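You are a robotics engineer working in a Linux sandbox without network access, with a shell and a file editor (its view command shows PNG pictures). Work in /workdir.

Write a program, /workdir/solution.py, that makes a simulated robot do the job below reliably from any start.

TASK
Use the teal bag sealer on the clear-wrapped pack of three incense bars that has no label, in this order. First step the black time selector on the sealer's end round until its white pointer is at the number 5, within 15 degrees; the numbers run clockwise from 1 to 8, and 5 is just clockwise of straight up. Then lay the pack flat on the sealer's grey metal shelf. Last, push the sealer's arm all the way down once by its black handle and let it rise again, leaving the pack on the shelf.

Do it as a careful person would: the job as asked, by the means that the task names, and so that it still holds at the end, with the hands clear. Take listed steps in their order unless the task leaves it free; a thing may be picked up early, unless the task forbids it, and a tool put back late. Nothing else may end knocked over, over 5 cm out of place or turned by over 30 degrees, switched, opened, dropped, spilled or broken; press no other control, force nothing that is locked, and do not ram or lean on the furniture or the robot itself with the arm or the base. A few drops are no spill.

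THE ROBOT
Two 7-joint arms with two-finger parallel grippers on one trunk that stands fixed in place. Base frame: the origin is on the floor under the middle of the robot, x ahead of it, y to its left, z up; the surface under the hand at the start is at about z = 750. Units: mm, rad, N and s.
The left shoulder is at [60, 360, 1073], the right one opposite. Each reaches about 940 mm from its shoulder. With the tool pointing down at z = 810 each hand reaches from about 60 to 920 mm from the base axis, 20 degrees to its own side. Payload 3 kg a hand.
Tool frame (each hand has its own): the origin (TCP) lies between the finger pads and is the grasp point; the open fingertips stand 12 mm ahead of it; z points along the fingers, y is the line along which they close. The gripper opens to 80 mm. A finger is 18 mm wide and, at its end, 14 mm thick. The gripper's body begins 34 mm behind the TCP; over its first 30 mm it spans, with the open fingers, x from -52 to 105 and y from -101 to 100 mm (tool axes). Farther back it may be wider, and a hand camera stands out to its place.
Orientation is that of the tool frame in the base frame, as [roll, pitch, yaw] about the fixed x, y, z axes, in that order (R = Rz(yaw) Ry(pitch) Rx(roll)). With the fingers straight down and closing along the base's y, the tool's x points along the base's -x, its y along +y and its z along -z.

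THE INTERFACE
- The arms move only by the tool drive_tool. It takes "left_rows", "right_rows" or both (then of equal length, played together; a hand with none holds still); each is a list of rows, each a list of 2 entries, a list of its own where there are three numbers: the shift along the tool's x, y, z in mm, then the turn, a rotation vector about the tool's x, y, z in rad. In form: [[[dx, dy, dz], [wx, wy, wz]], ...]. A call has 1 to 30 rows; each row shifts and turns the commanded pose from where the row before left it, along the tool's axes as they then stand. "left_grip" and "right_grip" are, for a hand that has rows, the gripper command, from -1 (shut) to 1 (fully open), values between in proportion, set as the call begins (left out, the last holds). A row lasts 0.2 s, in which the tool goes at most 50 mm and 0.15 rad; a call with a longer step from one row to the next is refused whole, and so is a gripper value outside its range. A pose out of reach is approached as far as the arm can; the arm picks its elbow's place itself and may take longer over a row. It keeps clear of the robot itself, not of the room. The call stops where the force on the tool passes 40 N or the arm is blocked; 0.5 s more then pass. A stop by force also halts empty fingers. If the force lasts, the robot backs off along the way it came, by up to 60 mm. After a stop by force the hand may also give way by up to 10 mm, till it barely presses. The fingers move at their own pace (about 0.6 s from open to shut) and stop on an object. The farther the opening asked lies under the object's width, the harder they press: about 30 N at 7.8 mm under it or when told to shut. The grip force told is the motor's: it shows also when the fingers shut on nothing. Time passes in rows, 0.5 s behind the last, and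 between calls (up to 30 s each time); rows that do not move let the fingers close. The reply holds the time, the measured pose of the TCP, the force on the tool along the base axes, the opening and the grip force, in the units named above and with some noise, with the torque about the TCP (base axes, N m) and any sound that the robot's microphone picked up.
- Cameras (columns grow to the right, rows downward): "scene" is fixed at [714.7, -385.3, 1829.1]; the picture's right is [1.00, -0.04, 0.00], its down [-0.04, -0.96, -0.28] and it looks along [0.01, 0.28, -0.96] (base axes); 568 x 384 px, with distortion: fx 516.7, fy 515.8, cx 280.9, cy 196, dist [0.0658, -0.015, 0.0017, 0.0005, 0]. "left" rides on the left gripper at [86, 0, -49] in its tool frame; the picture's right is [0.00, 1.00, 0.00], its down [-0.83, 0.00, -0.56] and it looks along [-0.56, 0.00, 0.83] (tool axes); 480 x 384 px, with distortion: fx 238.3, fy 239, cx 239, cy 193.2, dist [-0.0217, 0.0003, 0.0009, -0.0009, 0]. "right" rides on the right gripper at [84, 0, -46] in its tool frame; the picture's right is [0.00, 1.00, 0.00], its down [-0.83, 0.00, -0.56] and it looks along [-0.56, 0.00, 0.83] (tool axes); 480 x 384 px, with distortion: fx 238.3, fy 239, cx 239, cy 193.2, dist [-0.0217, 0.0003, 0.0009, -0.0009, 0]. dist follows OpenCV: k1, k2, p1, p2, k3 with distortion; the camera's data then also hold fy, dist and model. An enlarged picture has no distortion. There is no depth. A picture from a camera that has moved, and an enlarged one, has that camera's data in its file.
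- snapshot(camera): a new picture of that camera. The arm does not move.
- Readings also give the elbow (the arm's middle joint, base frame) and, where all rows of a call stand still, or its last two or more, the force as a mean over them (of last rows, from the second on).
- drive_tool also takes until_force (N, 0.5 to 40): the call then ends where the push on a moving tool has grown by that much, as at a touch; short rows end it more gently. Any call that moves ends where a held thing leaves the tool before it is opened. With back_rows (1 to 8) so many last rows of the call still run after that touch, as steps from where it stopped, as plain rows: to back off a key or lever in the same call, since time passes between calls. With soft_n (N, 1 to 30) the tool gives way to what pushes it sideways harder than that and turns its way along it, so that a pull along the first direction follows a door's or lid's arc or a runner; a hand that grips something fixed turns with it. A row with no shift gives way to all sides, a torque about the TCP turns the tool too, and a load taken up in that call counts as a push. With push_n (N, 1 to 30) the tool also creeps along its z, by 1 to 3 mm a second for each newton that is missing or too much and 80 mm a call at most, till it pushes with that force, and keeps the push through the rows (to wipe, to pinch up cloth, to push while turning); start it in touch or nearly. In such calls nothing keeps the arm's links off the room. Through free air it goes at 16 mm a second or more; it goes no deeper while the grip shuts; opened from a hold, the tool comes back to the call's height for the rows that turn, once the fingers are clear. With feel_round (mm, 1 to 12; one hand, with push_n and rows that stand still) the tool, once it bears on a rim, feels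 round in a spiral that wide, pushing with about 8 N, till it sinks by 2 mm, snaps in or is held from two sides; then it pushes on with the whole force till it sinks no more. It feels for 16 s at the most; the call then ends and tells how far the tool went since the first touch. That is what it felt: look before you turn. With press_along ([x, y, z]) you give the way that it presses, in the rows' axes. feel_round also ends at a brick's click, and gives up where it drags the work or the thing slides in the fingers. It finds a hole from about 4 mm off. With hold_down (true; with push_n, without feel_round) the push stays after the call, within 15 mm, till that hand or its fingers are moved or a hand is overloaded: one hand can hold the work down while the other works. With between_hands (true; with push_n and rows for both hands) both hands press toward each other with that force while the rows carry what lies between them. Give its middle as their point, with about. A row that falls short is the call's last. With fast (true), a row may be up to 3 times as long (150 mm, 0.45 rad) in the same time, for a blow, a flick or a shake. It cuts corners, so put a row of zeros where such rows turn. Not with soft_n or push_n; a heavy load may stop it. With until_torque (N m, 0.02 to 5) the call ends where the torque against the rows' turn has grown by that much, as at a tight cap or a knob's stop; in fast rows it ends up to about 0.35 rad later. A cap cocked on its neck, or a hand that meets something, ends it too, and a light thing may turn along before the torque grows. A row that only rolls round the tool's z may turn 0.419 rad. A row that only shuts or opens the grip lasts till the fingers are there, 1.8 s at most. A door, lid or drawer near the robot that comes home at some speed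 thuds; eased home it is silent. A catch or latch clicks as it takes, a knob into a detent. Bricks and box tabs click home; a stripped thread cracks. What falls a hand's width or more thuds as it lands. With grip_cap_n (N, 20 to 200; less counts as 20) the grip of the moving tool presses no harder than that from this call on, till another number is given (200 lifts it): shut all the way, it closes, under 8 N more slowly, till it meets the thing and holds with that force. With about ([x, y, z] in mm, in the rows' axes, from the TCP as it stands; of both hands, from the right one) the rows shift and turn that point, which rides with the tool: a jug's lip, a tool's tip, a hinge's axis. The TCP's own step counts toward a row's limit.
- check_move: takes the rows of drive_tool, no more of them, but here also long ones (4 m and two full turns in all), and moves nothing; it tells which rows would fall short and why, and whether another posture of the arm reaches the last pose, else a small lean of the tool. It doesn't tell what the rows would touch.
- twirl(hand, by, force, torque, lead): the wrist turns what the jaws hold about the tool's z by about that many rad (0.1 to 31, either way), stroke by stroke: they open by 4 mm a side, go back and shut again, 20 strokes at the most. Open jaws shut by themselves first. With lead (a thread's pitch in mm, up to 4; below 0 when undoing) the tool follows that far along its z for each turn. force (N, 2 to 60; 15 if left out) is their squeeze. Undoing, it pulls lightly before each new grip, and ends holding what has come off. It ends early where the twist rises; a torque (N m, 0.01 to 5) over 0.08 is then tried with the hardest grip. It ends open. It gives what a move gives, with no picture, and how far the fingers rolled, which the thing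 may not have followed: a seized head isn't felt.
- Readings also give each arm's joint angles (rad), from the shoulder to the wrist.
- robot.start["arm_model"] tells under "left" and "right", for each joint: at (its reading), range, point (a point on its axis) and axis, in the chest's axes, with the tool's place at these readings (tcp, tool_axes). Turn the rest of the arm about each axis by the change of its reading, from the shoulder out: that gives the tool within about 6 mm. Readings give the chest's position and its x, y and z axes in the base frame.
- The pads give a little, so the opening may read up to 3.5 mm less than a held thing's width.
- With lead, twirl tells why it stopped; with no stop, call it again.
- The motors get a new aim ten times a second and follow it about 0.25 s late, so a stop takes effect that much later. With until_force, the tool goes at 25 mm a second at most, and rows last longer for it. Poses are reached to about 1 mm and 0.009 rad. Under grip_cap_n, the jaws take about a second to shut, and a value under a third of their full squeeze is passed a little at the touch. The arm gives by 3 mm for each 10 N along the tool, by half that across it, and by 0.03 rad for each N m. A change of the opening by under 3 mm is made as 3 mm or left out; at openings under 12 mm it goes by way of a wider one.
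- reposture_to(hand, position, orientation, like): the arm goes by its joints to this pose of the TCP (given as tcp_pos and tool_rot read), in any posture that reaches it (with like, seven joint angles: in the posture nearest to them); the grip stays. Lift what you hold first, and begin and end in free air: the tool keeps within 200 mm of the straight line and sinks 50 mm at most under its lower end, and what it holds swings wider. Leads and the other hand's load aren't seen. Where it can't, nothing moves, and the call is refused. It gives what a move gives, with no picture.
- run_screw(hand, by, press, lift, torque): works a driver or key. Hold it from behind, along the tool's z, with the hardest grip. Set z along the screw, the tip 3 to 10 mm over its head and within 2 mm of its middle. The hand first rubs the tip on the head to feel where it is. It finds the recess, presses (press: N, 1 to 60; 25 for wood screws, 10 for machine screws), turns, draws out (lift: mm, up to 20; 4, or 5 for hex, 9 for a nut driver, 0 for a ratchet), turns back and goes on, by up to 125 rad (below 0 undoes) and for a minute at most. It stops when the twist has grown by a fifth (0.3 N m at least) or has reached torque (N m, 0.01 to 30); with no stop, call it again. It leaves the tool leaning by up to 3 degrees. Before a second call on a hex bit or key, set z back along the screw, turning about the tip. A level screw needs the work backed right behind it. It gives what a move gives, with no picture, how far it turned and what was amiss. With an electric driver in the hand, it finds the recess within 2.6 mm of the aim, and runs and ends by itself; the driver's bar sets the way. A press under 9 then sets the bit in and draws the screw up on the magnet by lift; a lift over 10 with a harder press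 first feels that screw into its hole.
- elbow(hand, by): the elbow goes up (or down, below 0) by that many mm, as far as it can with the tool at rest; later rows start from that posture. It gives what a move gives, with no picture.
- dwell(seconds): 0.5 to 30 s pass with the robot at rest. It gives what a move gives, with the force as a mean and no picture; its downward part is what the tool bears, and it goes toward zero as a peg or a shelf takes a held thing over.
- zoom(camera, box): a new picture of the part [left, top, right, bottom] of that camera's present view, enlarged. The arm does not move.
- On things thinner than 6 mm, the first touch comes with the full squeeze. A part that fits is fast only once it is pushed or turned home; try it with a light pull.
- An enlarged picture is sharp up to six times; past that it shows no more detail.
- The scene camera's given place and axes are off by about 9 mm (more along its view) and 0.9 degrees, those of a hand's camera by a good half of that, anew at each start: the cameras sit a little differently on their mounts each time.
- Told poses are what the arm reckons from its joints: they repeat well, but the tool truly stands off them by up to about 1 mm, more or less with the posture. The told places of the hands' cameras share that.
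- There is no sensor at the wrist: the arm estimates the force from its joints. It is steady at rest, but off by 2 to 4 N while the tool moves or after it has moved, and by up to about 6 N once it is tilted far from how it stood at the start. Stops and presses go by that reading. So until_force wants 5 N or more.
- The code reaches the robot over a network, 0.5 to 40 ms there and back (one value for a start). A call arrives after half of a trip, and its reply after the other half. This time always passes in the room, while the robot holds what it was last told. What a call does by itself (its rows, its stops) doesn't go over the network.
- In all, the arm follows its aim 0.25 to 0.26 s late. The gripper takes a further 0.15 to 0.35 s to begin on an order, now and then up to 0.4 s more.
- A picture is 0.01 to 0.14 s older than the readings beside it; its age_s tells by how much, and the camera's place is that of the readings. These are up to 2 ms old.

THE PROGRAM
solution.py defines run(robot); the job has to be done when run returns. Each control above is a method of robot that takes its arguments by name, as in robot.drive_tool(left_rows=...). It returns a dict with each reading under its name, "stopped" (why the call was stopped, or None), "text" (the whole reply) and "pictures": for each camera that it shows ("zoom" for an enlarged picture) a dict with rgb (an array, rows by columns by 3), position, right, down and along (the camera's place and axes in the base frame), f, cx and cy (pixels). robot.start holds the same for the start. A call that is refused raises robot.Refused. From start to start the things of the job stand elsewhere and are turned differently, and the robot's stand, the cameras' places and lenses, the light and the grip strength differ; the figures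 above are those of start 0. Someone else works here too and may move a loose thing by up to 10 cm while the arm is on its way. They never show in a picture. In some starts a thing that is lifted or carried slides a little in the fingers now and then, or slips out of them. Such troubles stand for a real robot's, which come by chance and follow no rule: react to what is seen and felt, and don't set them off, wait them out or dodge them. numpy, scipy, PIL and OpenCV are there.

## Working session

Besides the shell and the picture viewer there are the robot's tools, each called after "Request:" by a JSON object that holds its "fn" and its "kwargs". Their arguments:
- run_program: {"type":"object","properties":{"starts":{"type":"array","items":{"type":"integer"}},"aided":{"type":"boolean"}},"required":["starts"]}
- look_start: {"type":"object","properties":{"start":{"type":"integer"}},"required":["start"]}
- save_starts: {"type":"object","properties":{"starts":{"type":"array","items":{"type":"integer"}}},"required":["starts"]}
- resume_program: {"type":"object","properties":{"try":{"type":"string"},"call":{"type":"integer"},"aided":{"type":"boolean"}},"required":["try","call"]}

Start 0 reads:
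time: 0.0
left_tcp_pos: [590.7, 64.9, 1196.8]
left_tool_rot: [-3.141, 0.0, 3.141]
left_wrist_force: [0.0, 0.0, 0.0]
left_torque: [0.0, 0.0, 0.0]
left_gripper_width: 80.0
left_finger_force: 0.0
left_joint angles: [0.424, 0.147, 0.093, 1.56, -0.014, 1.436, 0.517]
left_elbow: [173.0, 301.1, 1374.0]
right_tcp_pos: [453.2, -384.8, 1219.4]
right_tool_rot: [3.14, 0.002, -3.14]
right_wrist_force: [0.0, 0.0, 0.0]
right_torque: [0.0, 0.0, 0.0]
right_gripper_width: 80.0
right_finger_force: 0.0
right_joint angles: [0.003, -0.52, -0.052, 2.204, -0.024, 1.456, -0.04]
right_elbow: [-26.0, -365.1, 1388.1]
chest position: [-0.2, -0.1, 1073.2]
chest axes: [[1.0, 0.0, 0.0], [0.0, 1.0, 0.0], [0.0, 0.0, 1.0]]
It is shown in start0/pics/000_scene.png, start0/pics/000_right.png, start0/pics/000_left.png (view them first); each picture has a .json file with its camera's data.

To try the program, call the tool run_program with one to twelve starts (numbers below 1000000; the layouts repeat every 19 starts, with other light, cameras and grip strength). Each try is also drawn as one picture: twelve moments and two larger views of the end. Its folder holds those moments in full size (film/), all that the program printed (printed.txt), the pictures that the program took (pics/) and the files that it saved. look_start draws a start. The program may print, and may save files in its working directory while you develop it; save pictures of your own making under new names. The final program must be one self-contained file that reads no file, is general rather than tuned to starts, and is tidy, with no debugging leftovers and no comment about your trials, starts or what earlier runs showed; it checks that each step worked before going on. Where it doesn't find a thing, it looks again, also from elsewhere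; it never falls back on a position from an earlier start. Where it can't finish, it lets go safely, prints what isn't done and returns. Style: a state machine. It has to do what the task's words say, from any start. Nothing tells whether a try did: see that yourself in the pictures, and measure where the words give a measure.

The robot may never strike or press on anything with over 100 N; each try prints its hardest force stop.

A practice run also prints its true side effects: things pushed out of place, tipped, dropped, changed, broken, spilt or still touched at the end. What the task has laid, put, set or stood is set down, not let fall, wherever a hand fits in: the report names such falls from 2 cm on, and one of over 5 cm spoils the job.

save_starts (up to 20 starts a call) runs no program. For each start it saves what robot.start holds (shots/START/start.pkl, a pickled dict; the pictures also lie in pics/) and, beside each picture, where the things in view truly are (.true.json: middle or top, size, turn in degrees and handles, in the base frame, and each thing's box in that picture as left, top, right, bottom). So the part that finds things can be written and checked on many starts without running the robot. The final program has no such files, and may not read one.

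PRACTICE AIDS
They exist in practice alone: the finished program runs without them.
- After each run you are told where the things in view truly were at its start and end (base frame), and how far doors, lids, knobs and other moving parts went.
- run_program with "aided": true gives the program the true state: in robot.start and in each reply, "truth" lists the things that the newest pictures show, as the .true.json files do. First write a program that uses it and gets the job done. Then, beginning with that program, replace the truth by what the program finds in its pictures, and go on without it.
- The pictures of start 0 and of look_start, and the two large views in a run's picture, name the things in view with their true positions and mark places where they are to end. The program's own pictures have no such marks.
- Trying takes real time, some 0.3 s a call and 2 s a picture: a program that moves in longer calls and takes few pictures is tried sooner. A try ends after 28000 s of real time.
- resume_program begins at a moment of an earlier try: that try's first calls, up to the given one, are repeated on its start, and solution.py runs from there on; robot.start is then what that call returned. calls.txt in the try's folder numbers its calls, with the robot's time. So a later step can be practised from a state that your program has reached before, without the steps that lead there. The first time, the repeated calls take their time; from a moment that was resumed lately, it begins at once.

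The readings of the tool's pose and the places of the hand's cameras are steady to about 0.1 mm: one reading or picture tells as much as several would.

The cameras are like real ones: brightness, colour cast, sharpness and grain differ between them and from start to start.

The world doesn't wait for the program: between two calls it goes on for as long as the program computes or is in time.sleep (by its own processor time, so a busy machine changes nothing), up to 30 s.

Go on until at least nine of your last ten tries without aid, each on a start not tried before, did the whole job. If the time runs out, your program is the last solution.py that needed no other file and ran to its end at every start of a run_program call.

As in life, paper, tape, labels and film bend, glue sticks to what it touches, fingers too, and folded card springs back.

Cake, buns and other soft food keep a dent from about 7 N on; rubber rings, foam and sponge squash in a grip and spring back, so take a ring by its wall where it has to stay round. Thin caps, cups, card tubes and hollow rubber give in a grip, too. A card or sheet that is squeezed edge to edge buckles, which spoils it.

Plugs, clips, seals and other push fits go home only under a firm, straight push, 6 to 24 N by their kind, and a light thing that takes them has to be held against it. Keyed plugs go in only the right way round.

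```bash
cd /workdir; ls -laR . | head -50; for f in start0/pics/*.json; do echo $f; cat $f; echo; done; python3 -c "import sys,numpy,scipy,cv2,PIL;print(sys.version,numpy.__version__,scipy.__version__,cv2.__version__,PIL.__version__)"; nproc; free -g
```

```text
.:
total 16
drwxr-xr-x  4 agent agent 4096 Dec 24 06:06 .
drwxr-xr-x 22 root  root  4096 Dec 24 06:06 ..
drwxr-xr-x  2 agent agent 4096 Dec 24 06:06 pics
drwxr-xr-x  3 agent agent 4096 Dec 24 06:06 start0

./pics:
total 8
drwxr-xr-x 2 agent agent 4096 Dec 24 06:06 .
drwxr-xr-x 4 agent agent 4096 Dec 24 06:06 ..

./start0:
total 12
drwxr-xr-x 3 agent agent 4096 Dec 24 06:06 .
drwxr-xr-x 4 agent agent 4096 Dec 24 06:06 ..
drwxr-xr-x 2 agent agent 4096 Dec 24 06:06 pics

./start0/pics:
total 888
drwxr-xr-x 2 agent agent   4096 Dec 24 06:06 .
drwxr-xr-x 3 agent agent   4096 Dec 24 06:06 ..
-rw-r--r-- 1 agent agent    271 Jan  1  1970 000_left.json
-rw-r--r-- 1 agent agent 271860 Jan  1  1970 000_left.png
-rw-r--r-- 1 agent agent    273 Jan  1  1970 000_right.json
-rw-r--r-- 1 agent agent 278413 Jan  1  1970 000_right.png
-rw-r--r-- 1 agent agent    274 Jan  1  1970 000_scene.json
-rw-r--r-- 1 agent agent 335595 Jan  1  1970 000_scene.png
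start0/pics/000_left.json
{"position": [504.9, 64.5, 1245.5], "right": [0.0002, 1.0, 0.0003], "down": [0.8263, -0.0003, 0.5632], "along": [0.5632, 0.0001, -0.8263], "f": 238.3, "cx": 239.0, "cy": 193.2, "fy": 239.0, "dist": [-0.0217, 0.0003, 0.0009, -0.0009, 0], "model": "radial", "age_s": 0.034}
start0/pics/000_right.json
{"position": [369.2, -385.7, 1267.2], "right": [-0.0018, 1.0, 0.0018], "down": [0.8255, 0.0005, 0.5644], "along": [0.5644, 0.0025, -0.8255], "f": 238.3, "cx": 239.0, "cy": 193.2, "fy": 239.0, "dist": [-0.0217, 0.0003, 0.0009, -0.0009, 0], "model": "radial", "age_s": 0.038}
start0/pics/000_scene.json
{"position": [714.7, -385.3, 1829.1], "right": [0.9991, -0.0429, 0.0], "down": [-0.0413, -0.9599, -0.2773], "along": [0.0119, 0.2771, -0.9608], "f": 516.7, "cx": 280.9, "cy": 196.0, "fy": 515.8, "dist": [0.0658, -0.015, 0.0017, 0.0005, 0], "model": "radial", "age_s": 0.078}
3.13.15 (main, Aug  5 2026, 12:25:43) [GCC 15.3.0] 2.3.5 1.16.1 4.12.0 12.3.0
2
               total        used        free      shared  buff/cache   available
Mem:               3           0           3           0           0           3
Swap:              0           0           0
```

View /workdir/start0/pics/000_scene.png

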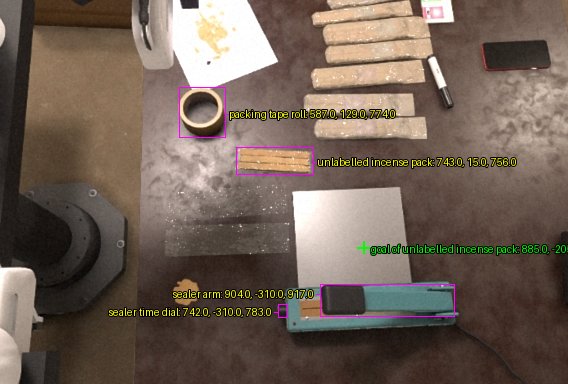

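View /workdir/start0/pics/000_right.png

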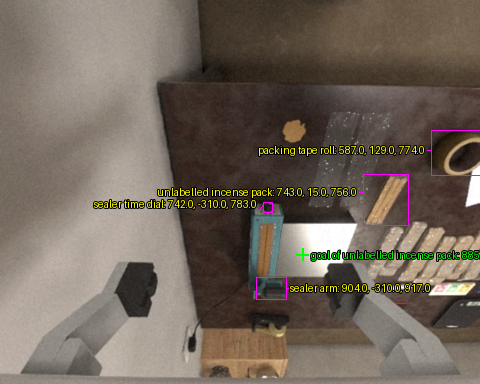

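View /workdir/start0/pics/000_left.png

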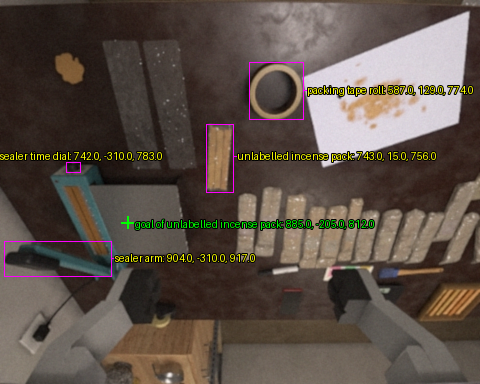

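Request:
{"fn": "save_starts", "kwargs": {"starts": [0,1,2,3,4,5,6,7,8,9,10,11,12,13,14,15,16,17,18]}}

```text
shots/0: start.pkl, pics/000_scene.true.json, pics/000_right.true.json, pics/000_left.true.json
shots/1: start.pkl, pics/000_scene.true.json, pics/000_right.true.json, pics/000_left.true.json
shots/2: start.pkl, pics/000_scene.true.json, pics/000_right.true.json, pics/000_left.true.json
shots/3: start.pkl, pics/000_scene.true.json, pics/000_right.true.json, pics/000_left.true.json
shots/4: start.pkl, pics/000_scene.true.json, pics/000_right.true.json, pics/000_left.true.json
shots/5: start.pkl, pics/000_scene.true.json, pics/000_right.true.json, pics/000_left.true.json
shots/6: start.pkl, pics/000_scene.true.json, pics/000_right.true.json, pics/000_left.true.json
shots/7: start.pkl, pics/000_scene.true.json, pics/000_right.true.json, pics/000_left.true.json
shots/8: start.pkl, pics/000_scene.true.json, pics/000_right.true.json, pics/000_left.true.json
shots/9: start.pkl, pics/000_scene.true.json, pics/000_right.true.json, pics/000_left.true.json
shots/10: start.pkl, pics/000_scene.true.json, pics/000_right.true.json, pics/000_left.true.json
shots/11: start.pkl, pics/000_scene.true.json, pics/000_right.true.json, pics/000_left.true.json
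shots/12: start.pkl, pics/000_scene.true.json, pics/000_right.true.json, pics/000_left.true.json
shots/13: start.pkl, pics/000_scene.true.json, pics/000_right.true.json, pics/000_left.true.json
shots/14: start.pkl, pics/000_scene.true.json, pics/000_right.true.json, pics/000_left.true.json
shots/15: start.pkl, pics/000_scene.true.json, pics/000_right.true.json, pics/000_left.true.json
shots/16: start.pkl, pics/000_scene.true.json, pics/000_right.true.json, pics/000_left.true.json
shots/17: start.pkl, pics/000_scene.true.json, pics/000_right.true.json, pics/000_left.true.json
shots/18: start.pkl, pics/000_scene.true.json, pics/000_right.true.json, pics/000_left.true.json
```

Request:
{"fn": "look_start", "kwargs": {"start": 1}}

```text
time: 0.0
left_tcp_pos: [471.3, 115.2, 1213.1]
left_tool_rot: [3.141, 0.0, -3.142]
left_wrist_force: [0.0, 0.0, 0.0]
left_torque: [0.0, 0.0, 0.0]
left_gripper_width: 79.9
left_finger_force: 0.0
left_joint angles: [0.36, -0.264, 0.154, 1.99, 0.04, 1.412, 0.503]
left_elbow: [52.1, 349.1, 1399.0]
right_tcp_pos: [491.6, -324.7, 1162.9]
right_tool_rot: [-3.141, 0.0, 3.141]
right_wrist_force: [0.0, 0.0, 0.0]
right_torque: [0.0, 0.0, 0.0]
right_gripper_width: 79.9
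right_finger_force: 0.1
right_joint angles: [-0.007, -0.4, 0.077, 2.248, 0.031, 1.293, 0.054]
right_elbow: [12.9, -352.9, 1396.0]
chest position: [0.1, -0.2, 1072.9]
chest axes: [[1.0, 0.0, 0.0], [0.0, 1.0, 0.0], [0.0, 0.0, 1.0]]
pictures: runs/002_start1/pics/000_scene.png, runs/002_start1/pics/000_right.png, runs/002_start1/pics/000_left.png
```

```bash
cd /workdir; ls shots/0 shots/0/pics; cat shots/0/pics/000_scene.true.json; echo; cat shots/1/pics/000_scene.true.json; python3 -c "
import pickle,numpy as np
d=pickle.load(open('shots/0/start.pkl','rb'))
for k,v in d.items():
    if k=='pictures':
        for c,p in v.items():
            print(c,{kk:(vv if kk!='rgb' else (vv.shape,vv.dtype)) for kk,vv in p.items()})
    else: print(k,repr(v))
"
```

```text
shots/0:
pics
start.pkl

shots/0/pics:
000_left.json
000_left.png
000_left.true.json
000_right.json
000_right.png
000_right.true.json
000_scene.json
000_scene.png
000_scene.true.json
{"time_s": 0.0, "things": [{"name": "sealer time dial", "centre": [742.0, -310.0, 783.0], "handles": [[741.0, -310.0, 783.0]], "moves": "turns", "axis": [1.0, 0.0, 0.0], "pivot": [750.0, -310.0, 783.0], "now": 38.6, "shut_open": [0.0, 270.0], "box": [278, 304, 287, 317]}, {"name": "unlabelled incense pack", "centre": [743.0, 15.0, 756.0], "size": [49.0, 166.0, 12.0], "yaw": 84.0, "tilt": 0, "foot_top_z": [750.0, 762.0], "box": [236, 147, 313, 174]}, {"name": "sealer shelf", "top": [885.0, -205.0, 812.0], "size": [260.0, 210.0], "yaw": -90.0}, {"name": "sealer arm", "centre": [904.0, -310.0, 917.0], "handles": [[843.0, -310.0, 980.0]], "moves": "turns", "axis": [0.0, -1.0, 0.0], "pivot": [1047.0, -310.0, 829.0], "now": -0.0, "shut_open": [0.0, 30.0], "box": [320, 284, 454, 316]}, {"name": "packing tape roll", "centre": [587.0, 129.0, 774.0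], "size": [95.0, 94.0, 48.0], "yaw": -90.0, "tilt": 0, "foot_top_z": [750.0, 798.0], "box": [179, 87, 225, 137]}]}
{"time_s": 0.0, "things": [{"name": "sealer time dial", "centre": [692.0, -310.0, 783.0], "handles": [[691.0, -310.0, 783.0]], "moves": "turns", "axis": [1.0, 0.0, 0.0], "pivot": [700.0, -310.0, 783.0], "now": 38.6, "shut_open": [0.0, 270.0], "box": [231, 261, 240, 268]}, {"name": "unlabelled incense pack", "centre": [721.0, 3.0, 756.0], "size": [49.0, 166.0, 12.0], "yaw": 91.0, "tilt": 0, "foot_top_z": [750.0, 762.0], "box": [305, 197, 347, 248]}, {"name": "sealer shelf", "top": [835.0, -205.0, 812.0], "size": [260.0, 210.0], "yaw": -90.0}, {"name": "sealer arm", "centre": [854.0, -310.0, 917.0], "handles": [[793.0, -310.0, 980.0]], "moves": "turns", "axis": [0.0, -1.0, 0.0], "pivot": [997.0, -310.0, 829.0], "now": -0.0, "shut_open": [0.0, 30.0], "box": [231, 270, 301, 375]}, {"name": "packing tape roll", "centre": [537.0, 129.0, 774.0], "size": [95.0, 94.0, 48.0], "yaw": -90.0, "tilt": 0, "foot_top_z": [750.0, 798.0], "box": [312, 141, 342, 173]}]}stopped None
text 'time: 0.0\nleft_tcp_pos: [590.7, 64.9, 1196.8]\nleft_tool_rot: [-3.141, 0.0, 3.141]\nleft_wrist_force: [0.0, 0.0, 0.0]\nleft_torque: [0.0, 0.0, 0.0]\nleft_gripper_width: 80.0\nleft_finger_force: 0.0\nleft_joint angles: [0.424, 0.147, 0.093, 1.56, -0.014, 1.436, 0.517]\nleft_elbow: [173.0, 301.1, 1374.0]\nright_tcp_pos: [453.2, -384.8, 1219.4]\nright_tool_rot: [3.14, 0.002, -3.14]\nright_wrist_force: [0.0, 0.0, 0.0]\nright_torque: [0.0, 0.0, 0.0]\nright_gripper_width: 80.0\nright_finger_force: 0.0\nright_joint angles: [0.003, -0.52, -0.052, 2.204, -0.024, 1.456, -0.04]\nright_elbow: [-26.0, -365.1, 1388.1]\nchest position: [-0.2, -0.1, 1073.2]\nchest axes: [[1.0, 0.0, 0.0], [0.0, 1.0, 0.0], [0.0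, 0.0, 1.0]]'
time 0.0
left_tcp_pos [590.7, 64.9, 1196.8]
left_tool_rot [-3.141, 0.0, 3.141]
left_wrist_force [0.0, 0.0, 0.0]
left_torque [0.0, 0.0, 0.0]
left_gripper_width 80.0
left_finger_force 0.0
left_joint angles [0.424, 0.147, 0.093, 1.56, -0.014, 1.436, 0.517]
left_elbow [173.0, 301.1, 1374.0]
right_tcp_pos [453.2, -384.8, 1219.4]
right_tool_rot [3.14, 0.002, -3.14]
right_wrist_force [0.0, 0.0, 0.0]
right_torque [0.0, 0.0, 0.0]
right_gripper_width 80.0
right_finger_force 0.0
right_joint angles [0.003, -0.52, -0.052, 2.204, -0.024, 1.456, -0.04]
right_elbow [-26.0, -365.1, 1388.1]
chest position [-0.2, -0.1, 1073.2]
chest axes [[1.0, 0.0, 0.0], [0.0, 1.0, 0.0], [0.0, 0.0, 1.0]]
scene {'position': array([ 714.7, -385.3, 1829.1]), 'right': array([ 0.9991, -0.0429,  0.    ]), 'down': array([-0.0413, -0.9599, -0.2773]), 'along': array([ 0.0119,  0.2771, -0.9608]), 'f': 516.7, 'cx': 280.9, 'cy': 196.0, 'fy': 515.8, 'dist': array([ 0.0658, -0.015 ,  0.0017,  0.0005,  0.    ]), 'model': 'radial', 'age_s': 0.078, 'rgb': ((384, 568, 3), dtype('uint8'))}
right {'position': array([ 369.2, -385.7, 1267.2]), 'right': array([-0.0018,  1.    ,  0.0018]), 'down': array([8.255e-01, 5.000e-04, 5.644e-01]), 'along': array([ 0.5644,  0.0025, -0.8255]), 'f': 238.3, 'cx': 239.0, 'cy': 193.2, 'fy': 239.0, 'dist': array([-0.0217,  0.0003,  0.0009, -0.0009,  0.    ]), 'model': 'radial', 'age_s': 0.038, 'rgb': ((384, 480, 3), dtype('uint8'))}
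left {'position': array([ 504.9,   64.5, 1245.5]), 'right': array([2.e-04, 1.e+00, 3.e-04]), 'down': array([ 8.263e-01, -3.000e-04,  5.632e-01]), 'along': array([ 5.632e-01,  1.000e-04, -8.263e-01]), 'f': 238.3, 'cx': 239.0, 'cy': 193.2, 'fy': 239.0, 'dist': array([-0.0217,  0.0003,  0.0009, -0.0009,  0.    ]), 'model': 'radial', 'age_s': 0.034, 'rgb': ((384, 480, 3), dtype('uint8'))}
arm_model {'left': {'at': [0.42342, 0.14678, 0.09215, 1.5598, -0.01361, 1.43571, 0.51609], 'range': [[-2.86234, 2.86234], [-1.72788, 1.72788], [-2.86234, 2.86234], [0.10472, 3.03687], [-2.86234, 2.86234], [-0.57596, 3.12414], [-3.64774, 2.07694]], 'point': [[60.0, 360.0, 0.0], [60.0, 360.0, 0.0], [102.1, 341.0, 312.6], [173.1, 300.7, 300.6], [514.2, 108.3, 330.6], [514.2, 108.3, 330.6], [590.7, 64.9, 223.7]], 'axis': [[0.0, 0.0, -1.0], [0.4109, 0.9117, 0.0], [-0.1333, 0.0601, -0.9893], [0.4921, 0.8704, -0.0134], [-0.8617, 0.4892, 0.1346], [0.4937, 0.8696, 0.0], [-0.0001, 0.0, 1.0]], 'slides': [False, False, False, False, False, False, False], 'tcp': [590.7, 64.9, 123.7], 'tool_axes': [[-1.0, 0.0003, -0.0001], [0.0003, 1.0, 0.0], [0.0001, 0.0, -1.0]]}, 'right': {'at': [0.00367, -0.52011, -0.05149, 2.2047, -0.02443, 1.45491, -0.03997], 'range': [[-2.86234, 2.86234], [-1.72788, 1.72788], [-2.86234, 2.86234], [0.10472, 3.03687], [-2.86234, 2.86234], [-0.57596, 3.12414], [-3.64774, 2.07694]], 'point': [[60.0, -360.0, 0.0], [60.0, -360.0, 0.0], [-97.1, -360.6, 274.2], [-25.5, -364.6, 315.2], [365.0, -381.6, 353.3], [365.0, -381.6, 353.3], [453.1, -384.8, 246.4]], 'axis': [[0.0, 0.0, 1.0], [-0.0036, 1.0, 0.0], [-0.497, -0.0018, 0.8677], [0.0411, 0.9988, 0.0256], [0.9927, -0.0379, -0.1141], [0.0383, 0.9993, 0.0014], [0.0017, 0.0013, -1.0]], 'slides': [False, False, False, False, False, False, False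], 'tcp': [453.3, -384.7, 146.4], 'tool_axes': [[-1.0, -0.0016, -0.0017], [-0.0016, 1.0, 0.0013], [0.0017, 0.0013, -1.0]]}}
```

```bash
cd /workdir; mkdir -p dev; python3 -c "
import pickle,numpy as np,cv2
ims=[]
for s in range(19):
    d=pickle.load(open(f'shots/{s}/start.pkl','rb'))
    im=d['pictures']['scene']['rgb'][:,:,::-1].copy()
    print(im.shape)
    im=cv2.resize(im,(568,384))
    cv2.putText(im,str(s),(5,25),0,0.9,(0,255,255),2)
    ims.append(im)
ims.append(np.zeros_like(ims[0]))
for k in range(2):
    a=ims[k*9:k*9+9]
    cv2.imwrite(f'dev/scene{k}.png',np.vstack([np.hstack(a[i*3:i*3+3]) for i in range(3)]))
"
```

```text
(384, 568, 3)
(384, 568, 3)
(384, 568, 3)
(384, 568, 3)
(384, 568, 3)
(384, 568, 3)
(384, 568, 3)
(384, 568, 3)
(384, 568, 3)
(384, 568, 3)
(384, 568, 3)
(384, 568, 3)
(384, 568, 3)
(384, 568, 3)
(384, 568, 3)
(384, 568, 3)
(384, 568, 3)
(384, 568, 3)
(384, 568, 3)
```

View /workdir/dev/scene0.png

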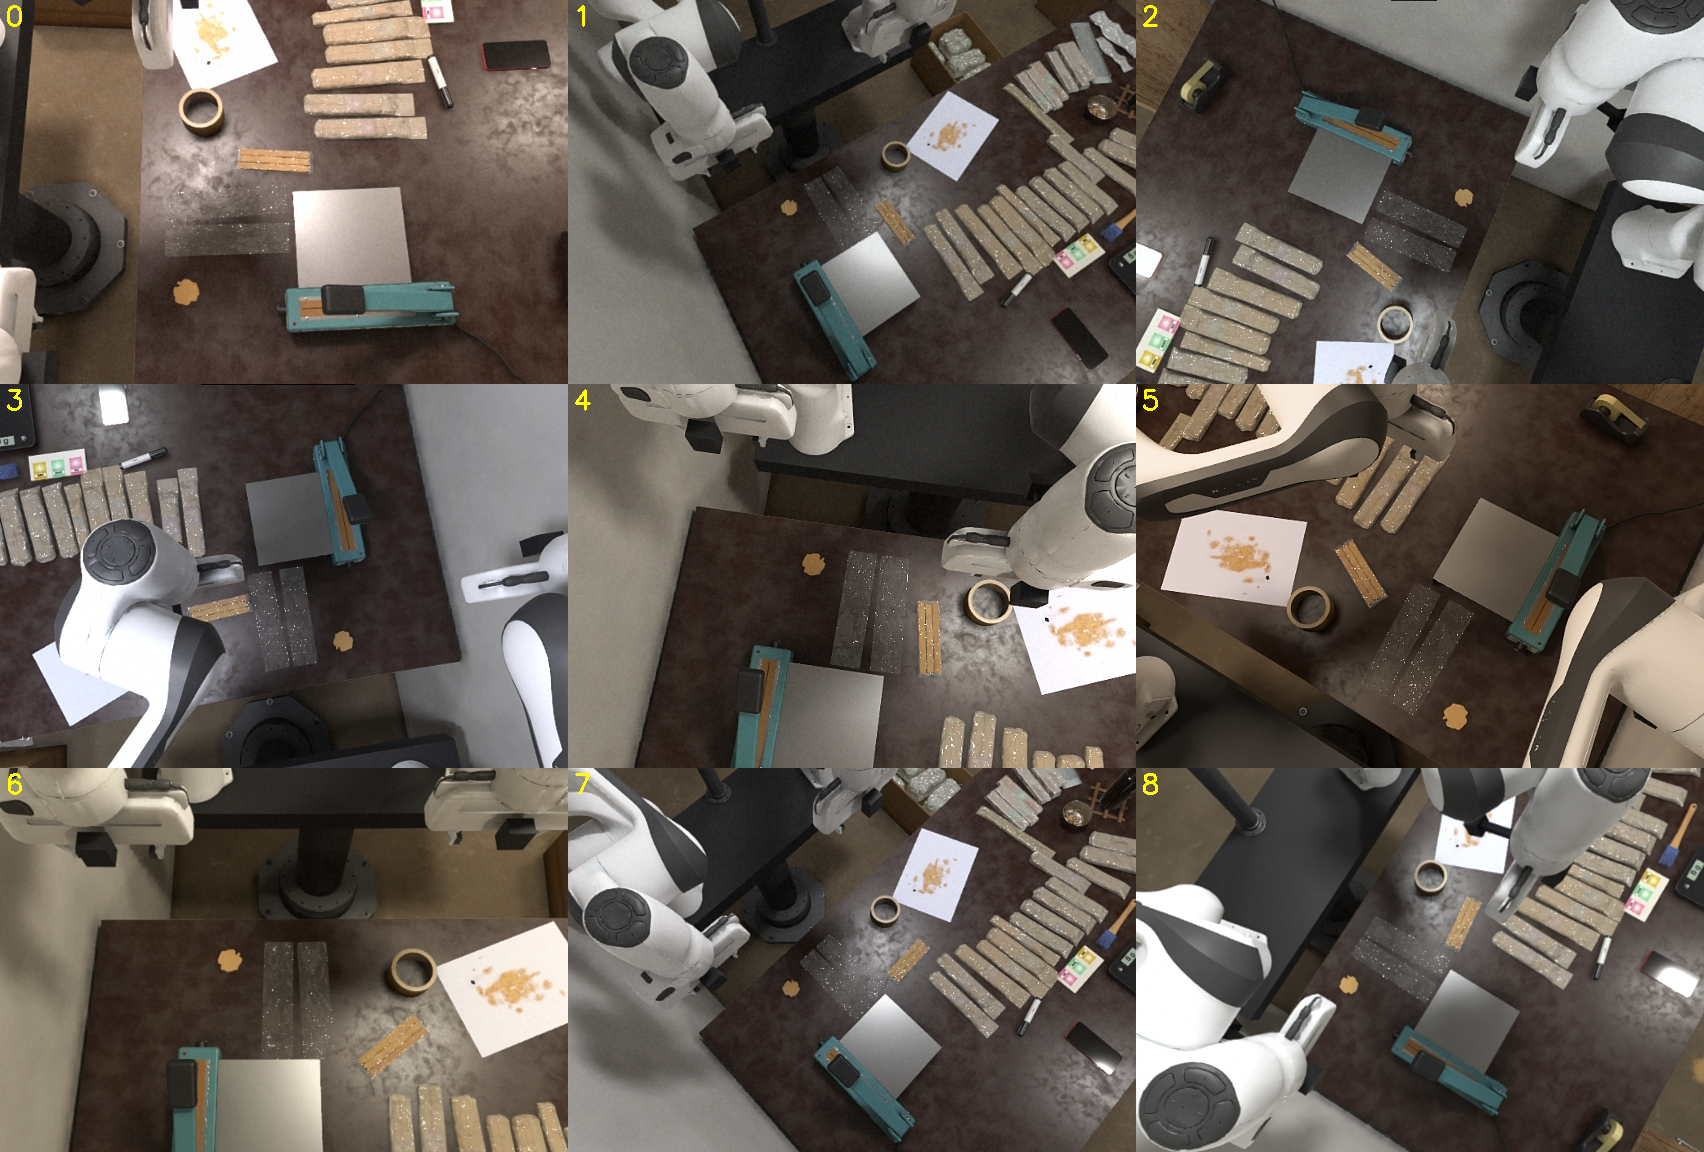

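View /workdir/dev/scene1.png

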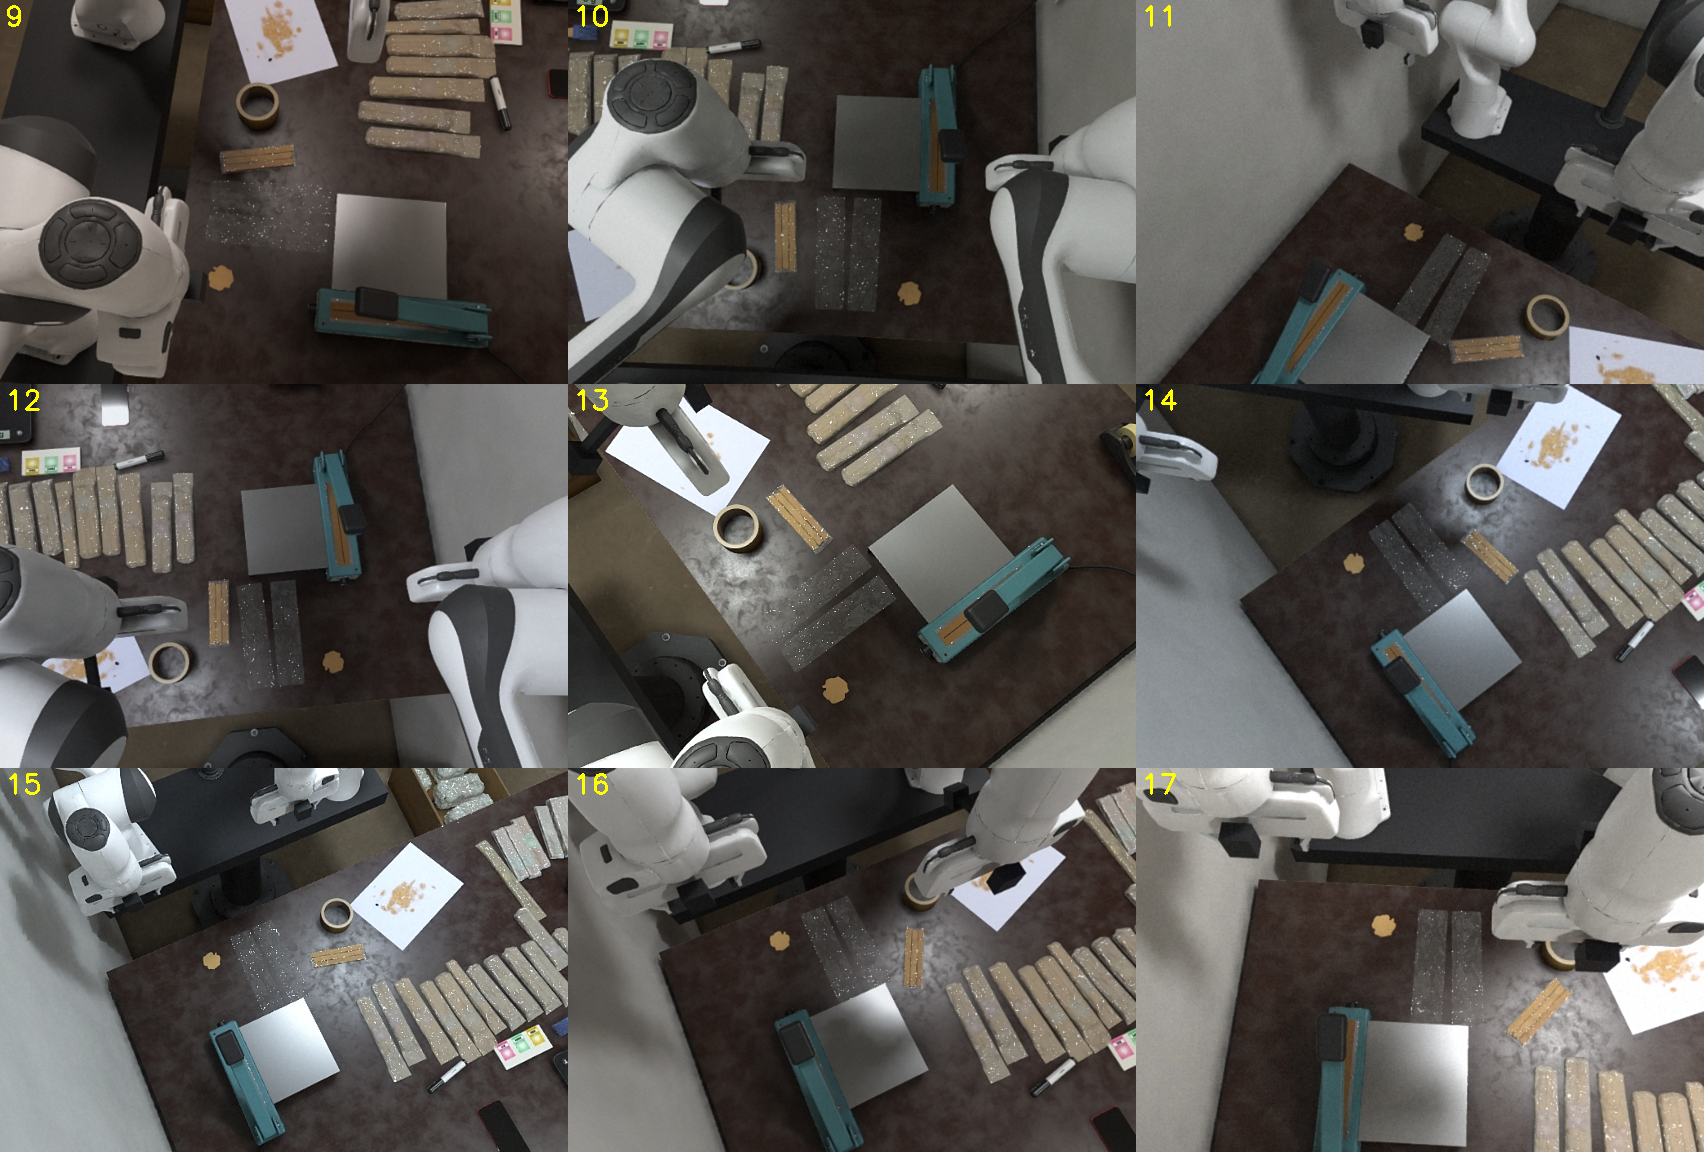

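```bash
cd /workdir; python3 -c "
import json,pickle,glob,numpy as np
for s in range(19):
    T={}
    for c in ['scene','left','right']:
        for t in json.load(open(f'shots/{s}/pics/000_{c}.true.json'))['things']: T[t['name']]=t
    d=pickle.load(open(f'shots/{s}/start.pkl','rb'))
    di=T.get('sealer time dial',{});p=T.get('unlabelled incense pack',{});sh=T.get('sealer shelf',{});a=T.get('sealer arm',{});r=T.get('packing tape roll',{})
    print(s,'dial',di.get('centre'),di.get('axis'),di.get('now'),'pack',p.get('centre'),p.get('size'),p.get('yaw'),'shelf',sh.get('top'),sh.get('yaw'),'arm',a.get('handles'),a.get('pivot'),a.get('now'),'tape',r.get('centre'), [k for k in T if k not in ('sealer time dial','unlabelled incense pack','sealer shelf','sealer arm','packing tape roll')])
    print('     ',d['left_tcp_pos'],d['right_tcp_pos'],d['chest position'],d['pictures']['scene']['position'],d['pictures']['scene']['f'],d['pictures']['right']['f'])
"
```

```text
0 dial [742.0, -310.0, 783.0] [1.0, 0.0, 0.0] 38.6 pack [743.0, 15.0, 756.0] [49.0, 166.0, 12.0] 84.0 shelf [885.0, -205.0, 812.0] -90.0 arm [[843.0, -310.0, 980.0]] [1047.0, -310.0, 829.0] -0.0 tape [587.0, 129.0, 774.0] []
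      [590.7, 64.9, 1196.8] [453.2, -384.8, 1219.4] [-0.2, -0.1, 1073.2] [ 714.7 -385.3 1829.1] 516.7 238.3
1 dial [692.0, -310.0, 783.0] [1.0, 0.0, 0.0] 38.6 pack [721.0, 3.0, 756.0] [49.0, 166.0, 12.0] 91.0 shelf [835.0, -205.0, 812.0] -90.0 arm [[793.0, -310.0, 980.0]] [997.0, -310.0, 829.0] -0.0 tape [537.0, 129.0, 774.0] []
      [471.3, 115.2, 1213.1] [491.6, -324.7, 1162.9] [0.1, -0.2, 1072.9] [ 878.7 -301.6 1798.4] 336.8 238.3
2 dial [742.0, -310.0, 783.0] [1.0, 0.0, 0.0] 38.6 pack [700.0, 21.0, 756.0] [49.0, 166.0, 12.0] -105.0 shelf [885.0, -205.0, 812.0] -90.0 arm [[843.0, -310.0, 980.0]] [1047.0, -310.0, 829.0] -0.0 tape [587.0, 129.0, 774.0] []
      [539.3, 93.6, 1164.6] [534.8, -357.7, 1263.8] [0.1, -0.0, 1072.9] [ 635.1 -101.  1837.9] 379.4 238.3
3 dial [642.0, -310.0, 783.0] [1.0, 0.0, 0.0] 38.6 pack [585.0, 47.0, 756.0] [49.0, 166.0, 12.0] 3.0 shelf [785.0, -205.0, 812.0] -90.0 arm [[743.0, -310.0, 980.0]] [947.0, -310.0, 829.0] -0.0 tape [487.0, 129.0, 774.0] ['new cellophane bag']
      [607.7, 39.2, 1156.1] [517.2, -448.4, 1255.0] [-0.2, 0.0, 1073.1] [ 505.2 -114.1 1833.1] 404.7 238.3
4 dial [592.0, -360.0, 783.0] [1.0, 0.0, 0.0] 38.6 pack [529.0, -35.0, 756.0] [49.0, 166.0, 12.0] 98.0 shelf [735.0, -255.0, 812.0] -90.0 arm [[693.0, -360.0, 980.0]] [897.0, -360.0, 829.0] -0.0 tape [437.0, 79.0, 774.0] []
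      [485.1, -0.5, 1212.8] [352.8, -403.3, 1235.8] [0.2, -0.2, 1073.0] [ 667.5 -186.6 1846.4] 500.9 238.3
5 dial [542.0, -310.0, 783.0] [1.0, 0.0, 0.0] 38.6 pack [518.0, 84.0, 756.0] [49.0, 166.0, 12.0] 152.0 shelf [685.0, -205.0, 812.0] -90.0 arm [[643.0, -310.0, 980.0]] [847.0, -310.0, 829.0] -0.0 tape None ['pino label slip']
      [636.2, 34.6, 1195.4] [544.1, -419.5, 1195.0] [-0.2, 0.0, 1073.0] [ 329.6 -215.1 1817.2] 488.5 238.3
6 dial [742.0, -310.0, 783.0] [1.0, 0.0, 0.0] 38.6 pack [740.0, 81.0, 756.0] [49.0, 166.0, 12.0] 37.0 shelf [885.0, -205.0, 812.0] -90.0 arm [[843.0, -310.0, 980.0]] [1047.0, -310.0, 829.0] -0.0 tape [587.0, 129.0, 774.0] []
      [528.7, 135.5, 1201.4] [581.6, -356.5, 1254.0] [0.0, 0.1, 1072.9] [ 937.4 -160.3 1825.7] 514.6 238.3
7 dial [742.0, -360.0, 783.0] [1.0, 0.0, 0.0] 38.6 pack [753.0, 14.0, 756.0] [49.0, 166.0, 12.0] 1.0 shelf [885.0, -255.0, 812.0] -90.0 arm [[843.0, -360.0, 980.0]] [1047.0, -360.0, 829.0] -0.0 tape [587.0, 79.0, 774.0] []
      [484.1, 33.5, 1206.7] [517.2, -398.9, 1169.3] [0.2, -0.2, 1073.0] [ 815.1 -323.7 1830.6] 345.1 238.3
8 dial [542.0, -310.0, 783.0] [1.0, 0.0, 0.0] 38.6 pack [538.0, 66.0, 756.0] [49.0, 166.0, 12.0] 6.0 shelf [685.0, -205.0, 812.0] -90.0 arm [[643.0, -310.0, 980.0]] [847.0, -310.0, 829.0] -0.0 tape None []
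      [569.4, 58.7, 1254.3] [424.0, -371.6, 1241.7] [0.1, 0.1, 1073.1] [ 526.2 -201.7 1837.1] 372.8 238.3
9 dial [542.0, -310.0, 783.0] [1.0, 0.0, 0.0] 38.6 pack [399.0, 9.0, 756.0] [49.0, 166.0, 12.0] -79.0 shelf [685.0, -205.0, 812.0] -90.0 arm [[643.0, -310.0, 980.0]] [847.0, -310.0, 829.0] -0.0 tape None []
      [559.2, 26.1, 1257.1] [346.3, -339.8, 1166.0] [-0.1, -0.0, 1072.9] [ 503.6 -416.8 1829.1] 516.7 238.3
10 dial [542.0, -310.0, 783.0] [1.0, 0.0, 0.0] 38.6 pack [466.0, 30.0, 756.0] [49.0, 166.0, 12.0] 95.0 shelf [685.0, -205.0, 812.0] -90.0 arm [[643.0, -310.0, 980.0]] [847.0, -310.0, 829.0] -0.0 tape None ['impulse bag sealer']
      [514.8, 38.0, 1202.2] [520.8, -407.0, 1169.8] [0.1, 0.1, 1073.1] [ 364.6 -135.6 1833.2] 469.7 238.3
11 dial [692.0, -360.0, 783.0] [1.0, 0.0, 0.0] 38.6 pack [669.0, -6.0, 756.0] [49.0, 166.0, 12.0] 36.0 shelf [835.0, -255.0, 812.0] -90.0 arm [[793.0, -360.0, 980.0]] [997.0, -360.0, 829.0] -0.0 tape None []
      [554.5, 76.7, 1262.8] [398.0, -416.4, 1245.1] [0.0, 0.1, 1073.0] [ 950.    -4.8 1821.6] 442.7 238.3
12 dial [642.0, -310.0, 783.0] [1.0, 0.0, 0.0] 38.6 pack [597.0, 10.0, 756.0] [49.0, 166.0, 12.0] -94.0 shelf [785.0, -205.0, 812.0] -90.0 arm [[743.0, -310.0, 980.0]] [947.0, -310.0, 829.0] -0.0 tape None []
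      [522.9, 82.8, 1237.1] [532.2, -410.4, 1206.7] [-0.1, -0.1, 1073.1] [ 450.3 -125.8 1808.2] 422.2 238.3
13 dial [692.0, -360.0, 783.0] [1.0, 0.0, 0.0] 38.6 pack [655.0, 26.0, 756.0] [49.0, 166.0, 12.0] 4.0 shelf [835.0, -255.0, 812.0] -90.0 arm [[793.0, -360.0, 980.0]] [997.0, -360.0, 829.0] -0.0 tape None []
      [553.2, 32.1, 1264.0] [429.7, -314.4, 1174.0] [-0.1, 0.0, 1073.1] [ 551.7 -315.3 1837.4] 516.7 238.3
14 dial [779.0, 341.0, 783.0] [0.71, 0.71, 0.0] 38.6 pack [538.0, 584.0, 756.0] [49.0, 166.0, 12.0] -36.0 shelf [806.0, 516.0, 812.0] -45.0 arm [[850.0, 412.0, 980.0]] [995.0, 556.0, 829.0] -0.0 tape [359.0, 542.0, 774.0] []
      [342.1, 497.4, 1173.1] [559.9, 7.1, 1232.6] [-0.0, 0.0, 1073.0] [ 736.5  414.6 1903.8] 446.7 238.3
15 dial [642.0, -310.0, 783.0] [1.0, 0.0, 0.0] 38.6 pack [596.0, 79.0, 756.0] [49.0, 166.0, 12.0] -15.0 shelf [785.0, -205.0, 812.0] -90.0 arm [[743.0, -310.0, 980.0]] [947.0, -310.0, 829.0] -0.0 tape [487.0, 129.0, 774.0] []
      [331.8, 46.4, 1154.9] [386.0, -360.2, 1165.0] [0.1, -0.1, 1073.1] [ 916.9 -273.5 2168.2] 507.1 238.3
16 dial [542.0, -310.0, 783.0] [1.0, 0.0, 0.0] 38.6 pack [536.0, 32.0, 756.0] [49.0, 166.0, 12.0] 60.0 shelf [685.0, -205.0, 812.0] -90.0 arm [[643.0, -310.0, 980.0]] [847.0, -310.0, 829.0] -0.0 tape None []
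      [559.1, 36.5, 1231.8] [422.9, -332.0, 1242.4] [0.1, -0.0, 1073.1] [ 756.5 -254.9 1800.4] 424.4 238.3
17 dial [542.0, -310.0, 783.0] [1.0, 0.0, 0.0] 38.6 pack [527.0, 74.0, 756.0] [49.0, 166.0, 12.0] 48.0 shelf [685.0, -205.0, 812.0] -90.0 arm [[643.0, -310.0, 980.0]] [847.0, -310.0, 829.0] -0.0 tape None []
      [559.9, 5.1, 1255.0] [441.6, -371.9, 1244.1] [-0.1, -0.1, 1073.0] [ 767.3 -168.1 1810.7] 516.7 238.3
18 dial [742.0, -360.0, 783.0] [1.0, 0.0, 0.0] 38.6 pack [652.0, -55.0, 756.0] [49.0, 166.0, 12.0] 89.0 shelf [885.0, -255.0, 812.0] -90.0 arm [[843.0, -360.0, 980.0]] [1047.0, -360.0, 829.0] -0.0 tape [587.0, 79.0, 774.0] []
      [599.3, 11.6, 1195.3] [541.1, -427.6, 1212.7] [0.0, 0.1, 1072.9] [ 548.8 -434.2 1802.1] 516.7 238.3
```

```bash
cd /workdir; python3 -c "
import pickle,numpy as np,cv2
ims=[]
for s in [1,5,8,9,14,18]:
    d=pickle.load(open(f'shots/{s}/start.pkl','rb'))
    row=[]
    for c in ['scene','left','right']:
        im=d['pictures'][c]['rgb'][:,:,::-1].copy()
        cv2.putText(im,str(s)+c,(5,25),0,0.9,(0,255,255),2)
        row.append(im)
    ims.append(np.hstack(row))
cv2.imwrite('dev/h0.png',np.vstack(ims[:3]));cv2.imwrite('dev/h1.png',np.vstack(ims[3:]))
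for s in (3,5,10):
    import json
    for c in ['scene','left','right']:
        for t in json.load(open(f'shots/{s}/pics/000_{c}.true.json'))['things']:
            if t['name'] in ('new cellophane bag','pino label slip','impulse bag sealer'): print(s,c,t)
"
```

```text
3 scene {'name': 'new cellophane bag', 'centre': [538.0, -75.0, 750.0], 'corners': [[666.0, -103.0, 750.0], [664.0, -38.0, 750.0], [404.0, -47.0, 750.0], [406.0, -112.0, 750.0]], 'top_z': 751.0, 'box': [248, 188, 288, 287]}
3 left {'name': 'new cellophane bag', 'centre': [538.0, -75.0, 750.0], 'corners': [[666.0, -103.0, 750.0], [664.0, -38.0, 750.0], [404.0, -47.0, 750.0], [406.0, -112.0, 750.0]], 'top_z': 751.0, 'box': [139, -6, 197, 119]}
3 right {'name': 'new cellophane bag', 'centre': [538.0, -75.0, 750.0], 'corners': [[666.0, -103.0, 750.0], [664.0, -38.0, 750.0], [404.0, -47.0, 750.0], [406.0, -112.0, 750.0]], 'top_z': 751.0, 'box': [375, 16, 445, 144]}
5 scene {'name': 'pino label slip', 'centre': [747.0, 82.0, 762.0], 'corners': [[771.0, 66.0, 762.0], [772.0, 98.0, 762.0], [724.0, 98.0, 762.0], [723.0, 66.0, 762.0]], 'top_z': 762.0, 'own_corners': [[724.0, 98.0, 762.0], [723.0, 66.0, 762.0], [771.0, 66.0, 762.0], [772.0, 98.0, 762.0]], 'lies_open': 1.0, 'box': [265, 97, 286, 119]}
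5 left {'name': 'pino label slip', 'centre': [747.0, 82.0, 762.0], 'corners': [[771.0, 66.0, 762.0], [772.0, 98.0, 762.0], [724.0, 98.0, 762.0], [723.0, 66.0, 762.0]], 'top_z': 762.0, 'own_corners': [[724.0, 98.0, 762.0], [723.0, 66.0, 762.0], [771.0, 66.0, 762.0], [772.0, 98.0, 762.0]], 'lies_open': 1.0, 'box': [252, 128, 269, 149]}
5 right {'name': 'pino label slip', 'centre': [747.0, 82.0, 762.0], 'corners': [[771.0, 66.0, 762.0], [772.0, 98.0, 762.0], [724.0, 98.0, 762.0], [723.0, 66.0, 762.0]], 'top_z': 762.0, 'own_corners': [[724.0, 98.0, 762.0], [723.0, 66.0, 762.0], [771.0, 66.0, 762.0], [772.0, 98.0, 762.0]], 'lies_open': 1.0, 'box': [432, 175, 454, 192]}
10 scene {'name': 'impulse bag sealer', 'centre': [710.0, -213.0, 797.0], 'size': [275.0, 320.0, 94.0], 'yaw': -90.0, 'tilt': 0, 'foot_top_z': [750.0, 844.0], 'box': [265, 64, 388, 207]}
10 left {'name': 'impulse bag sealer', 'centre': [710.0, -213.0, 797.0], 'size': [275.0, 320.0, 94.0], 'yaw': -90.0, 'tilt': 0, 'foot_top_z': [750.0, 844.0], 'box': [27, 103, 196, 247]}
10 right {'name': 'impulse bag sealer', 'centre': [710.0, -213.0, 797.0], 'size': [275.0, 320.0, 94.0], 'yaw': -90.0, 'tilt': 0, 'foot_top_z': [750.0, 844.0], 'box': [260, 107, 420, 254]}
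```

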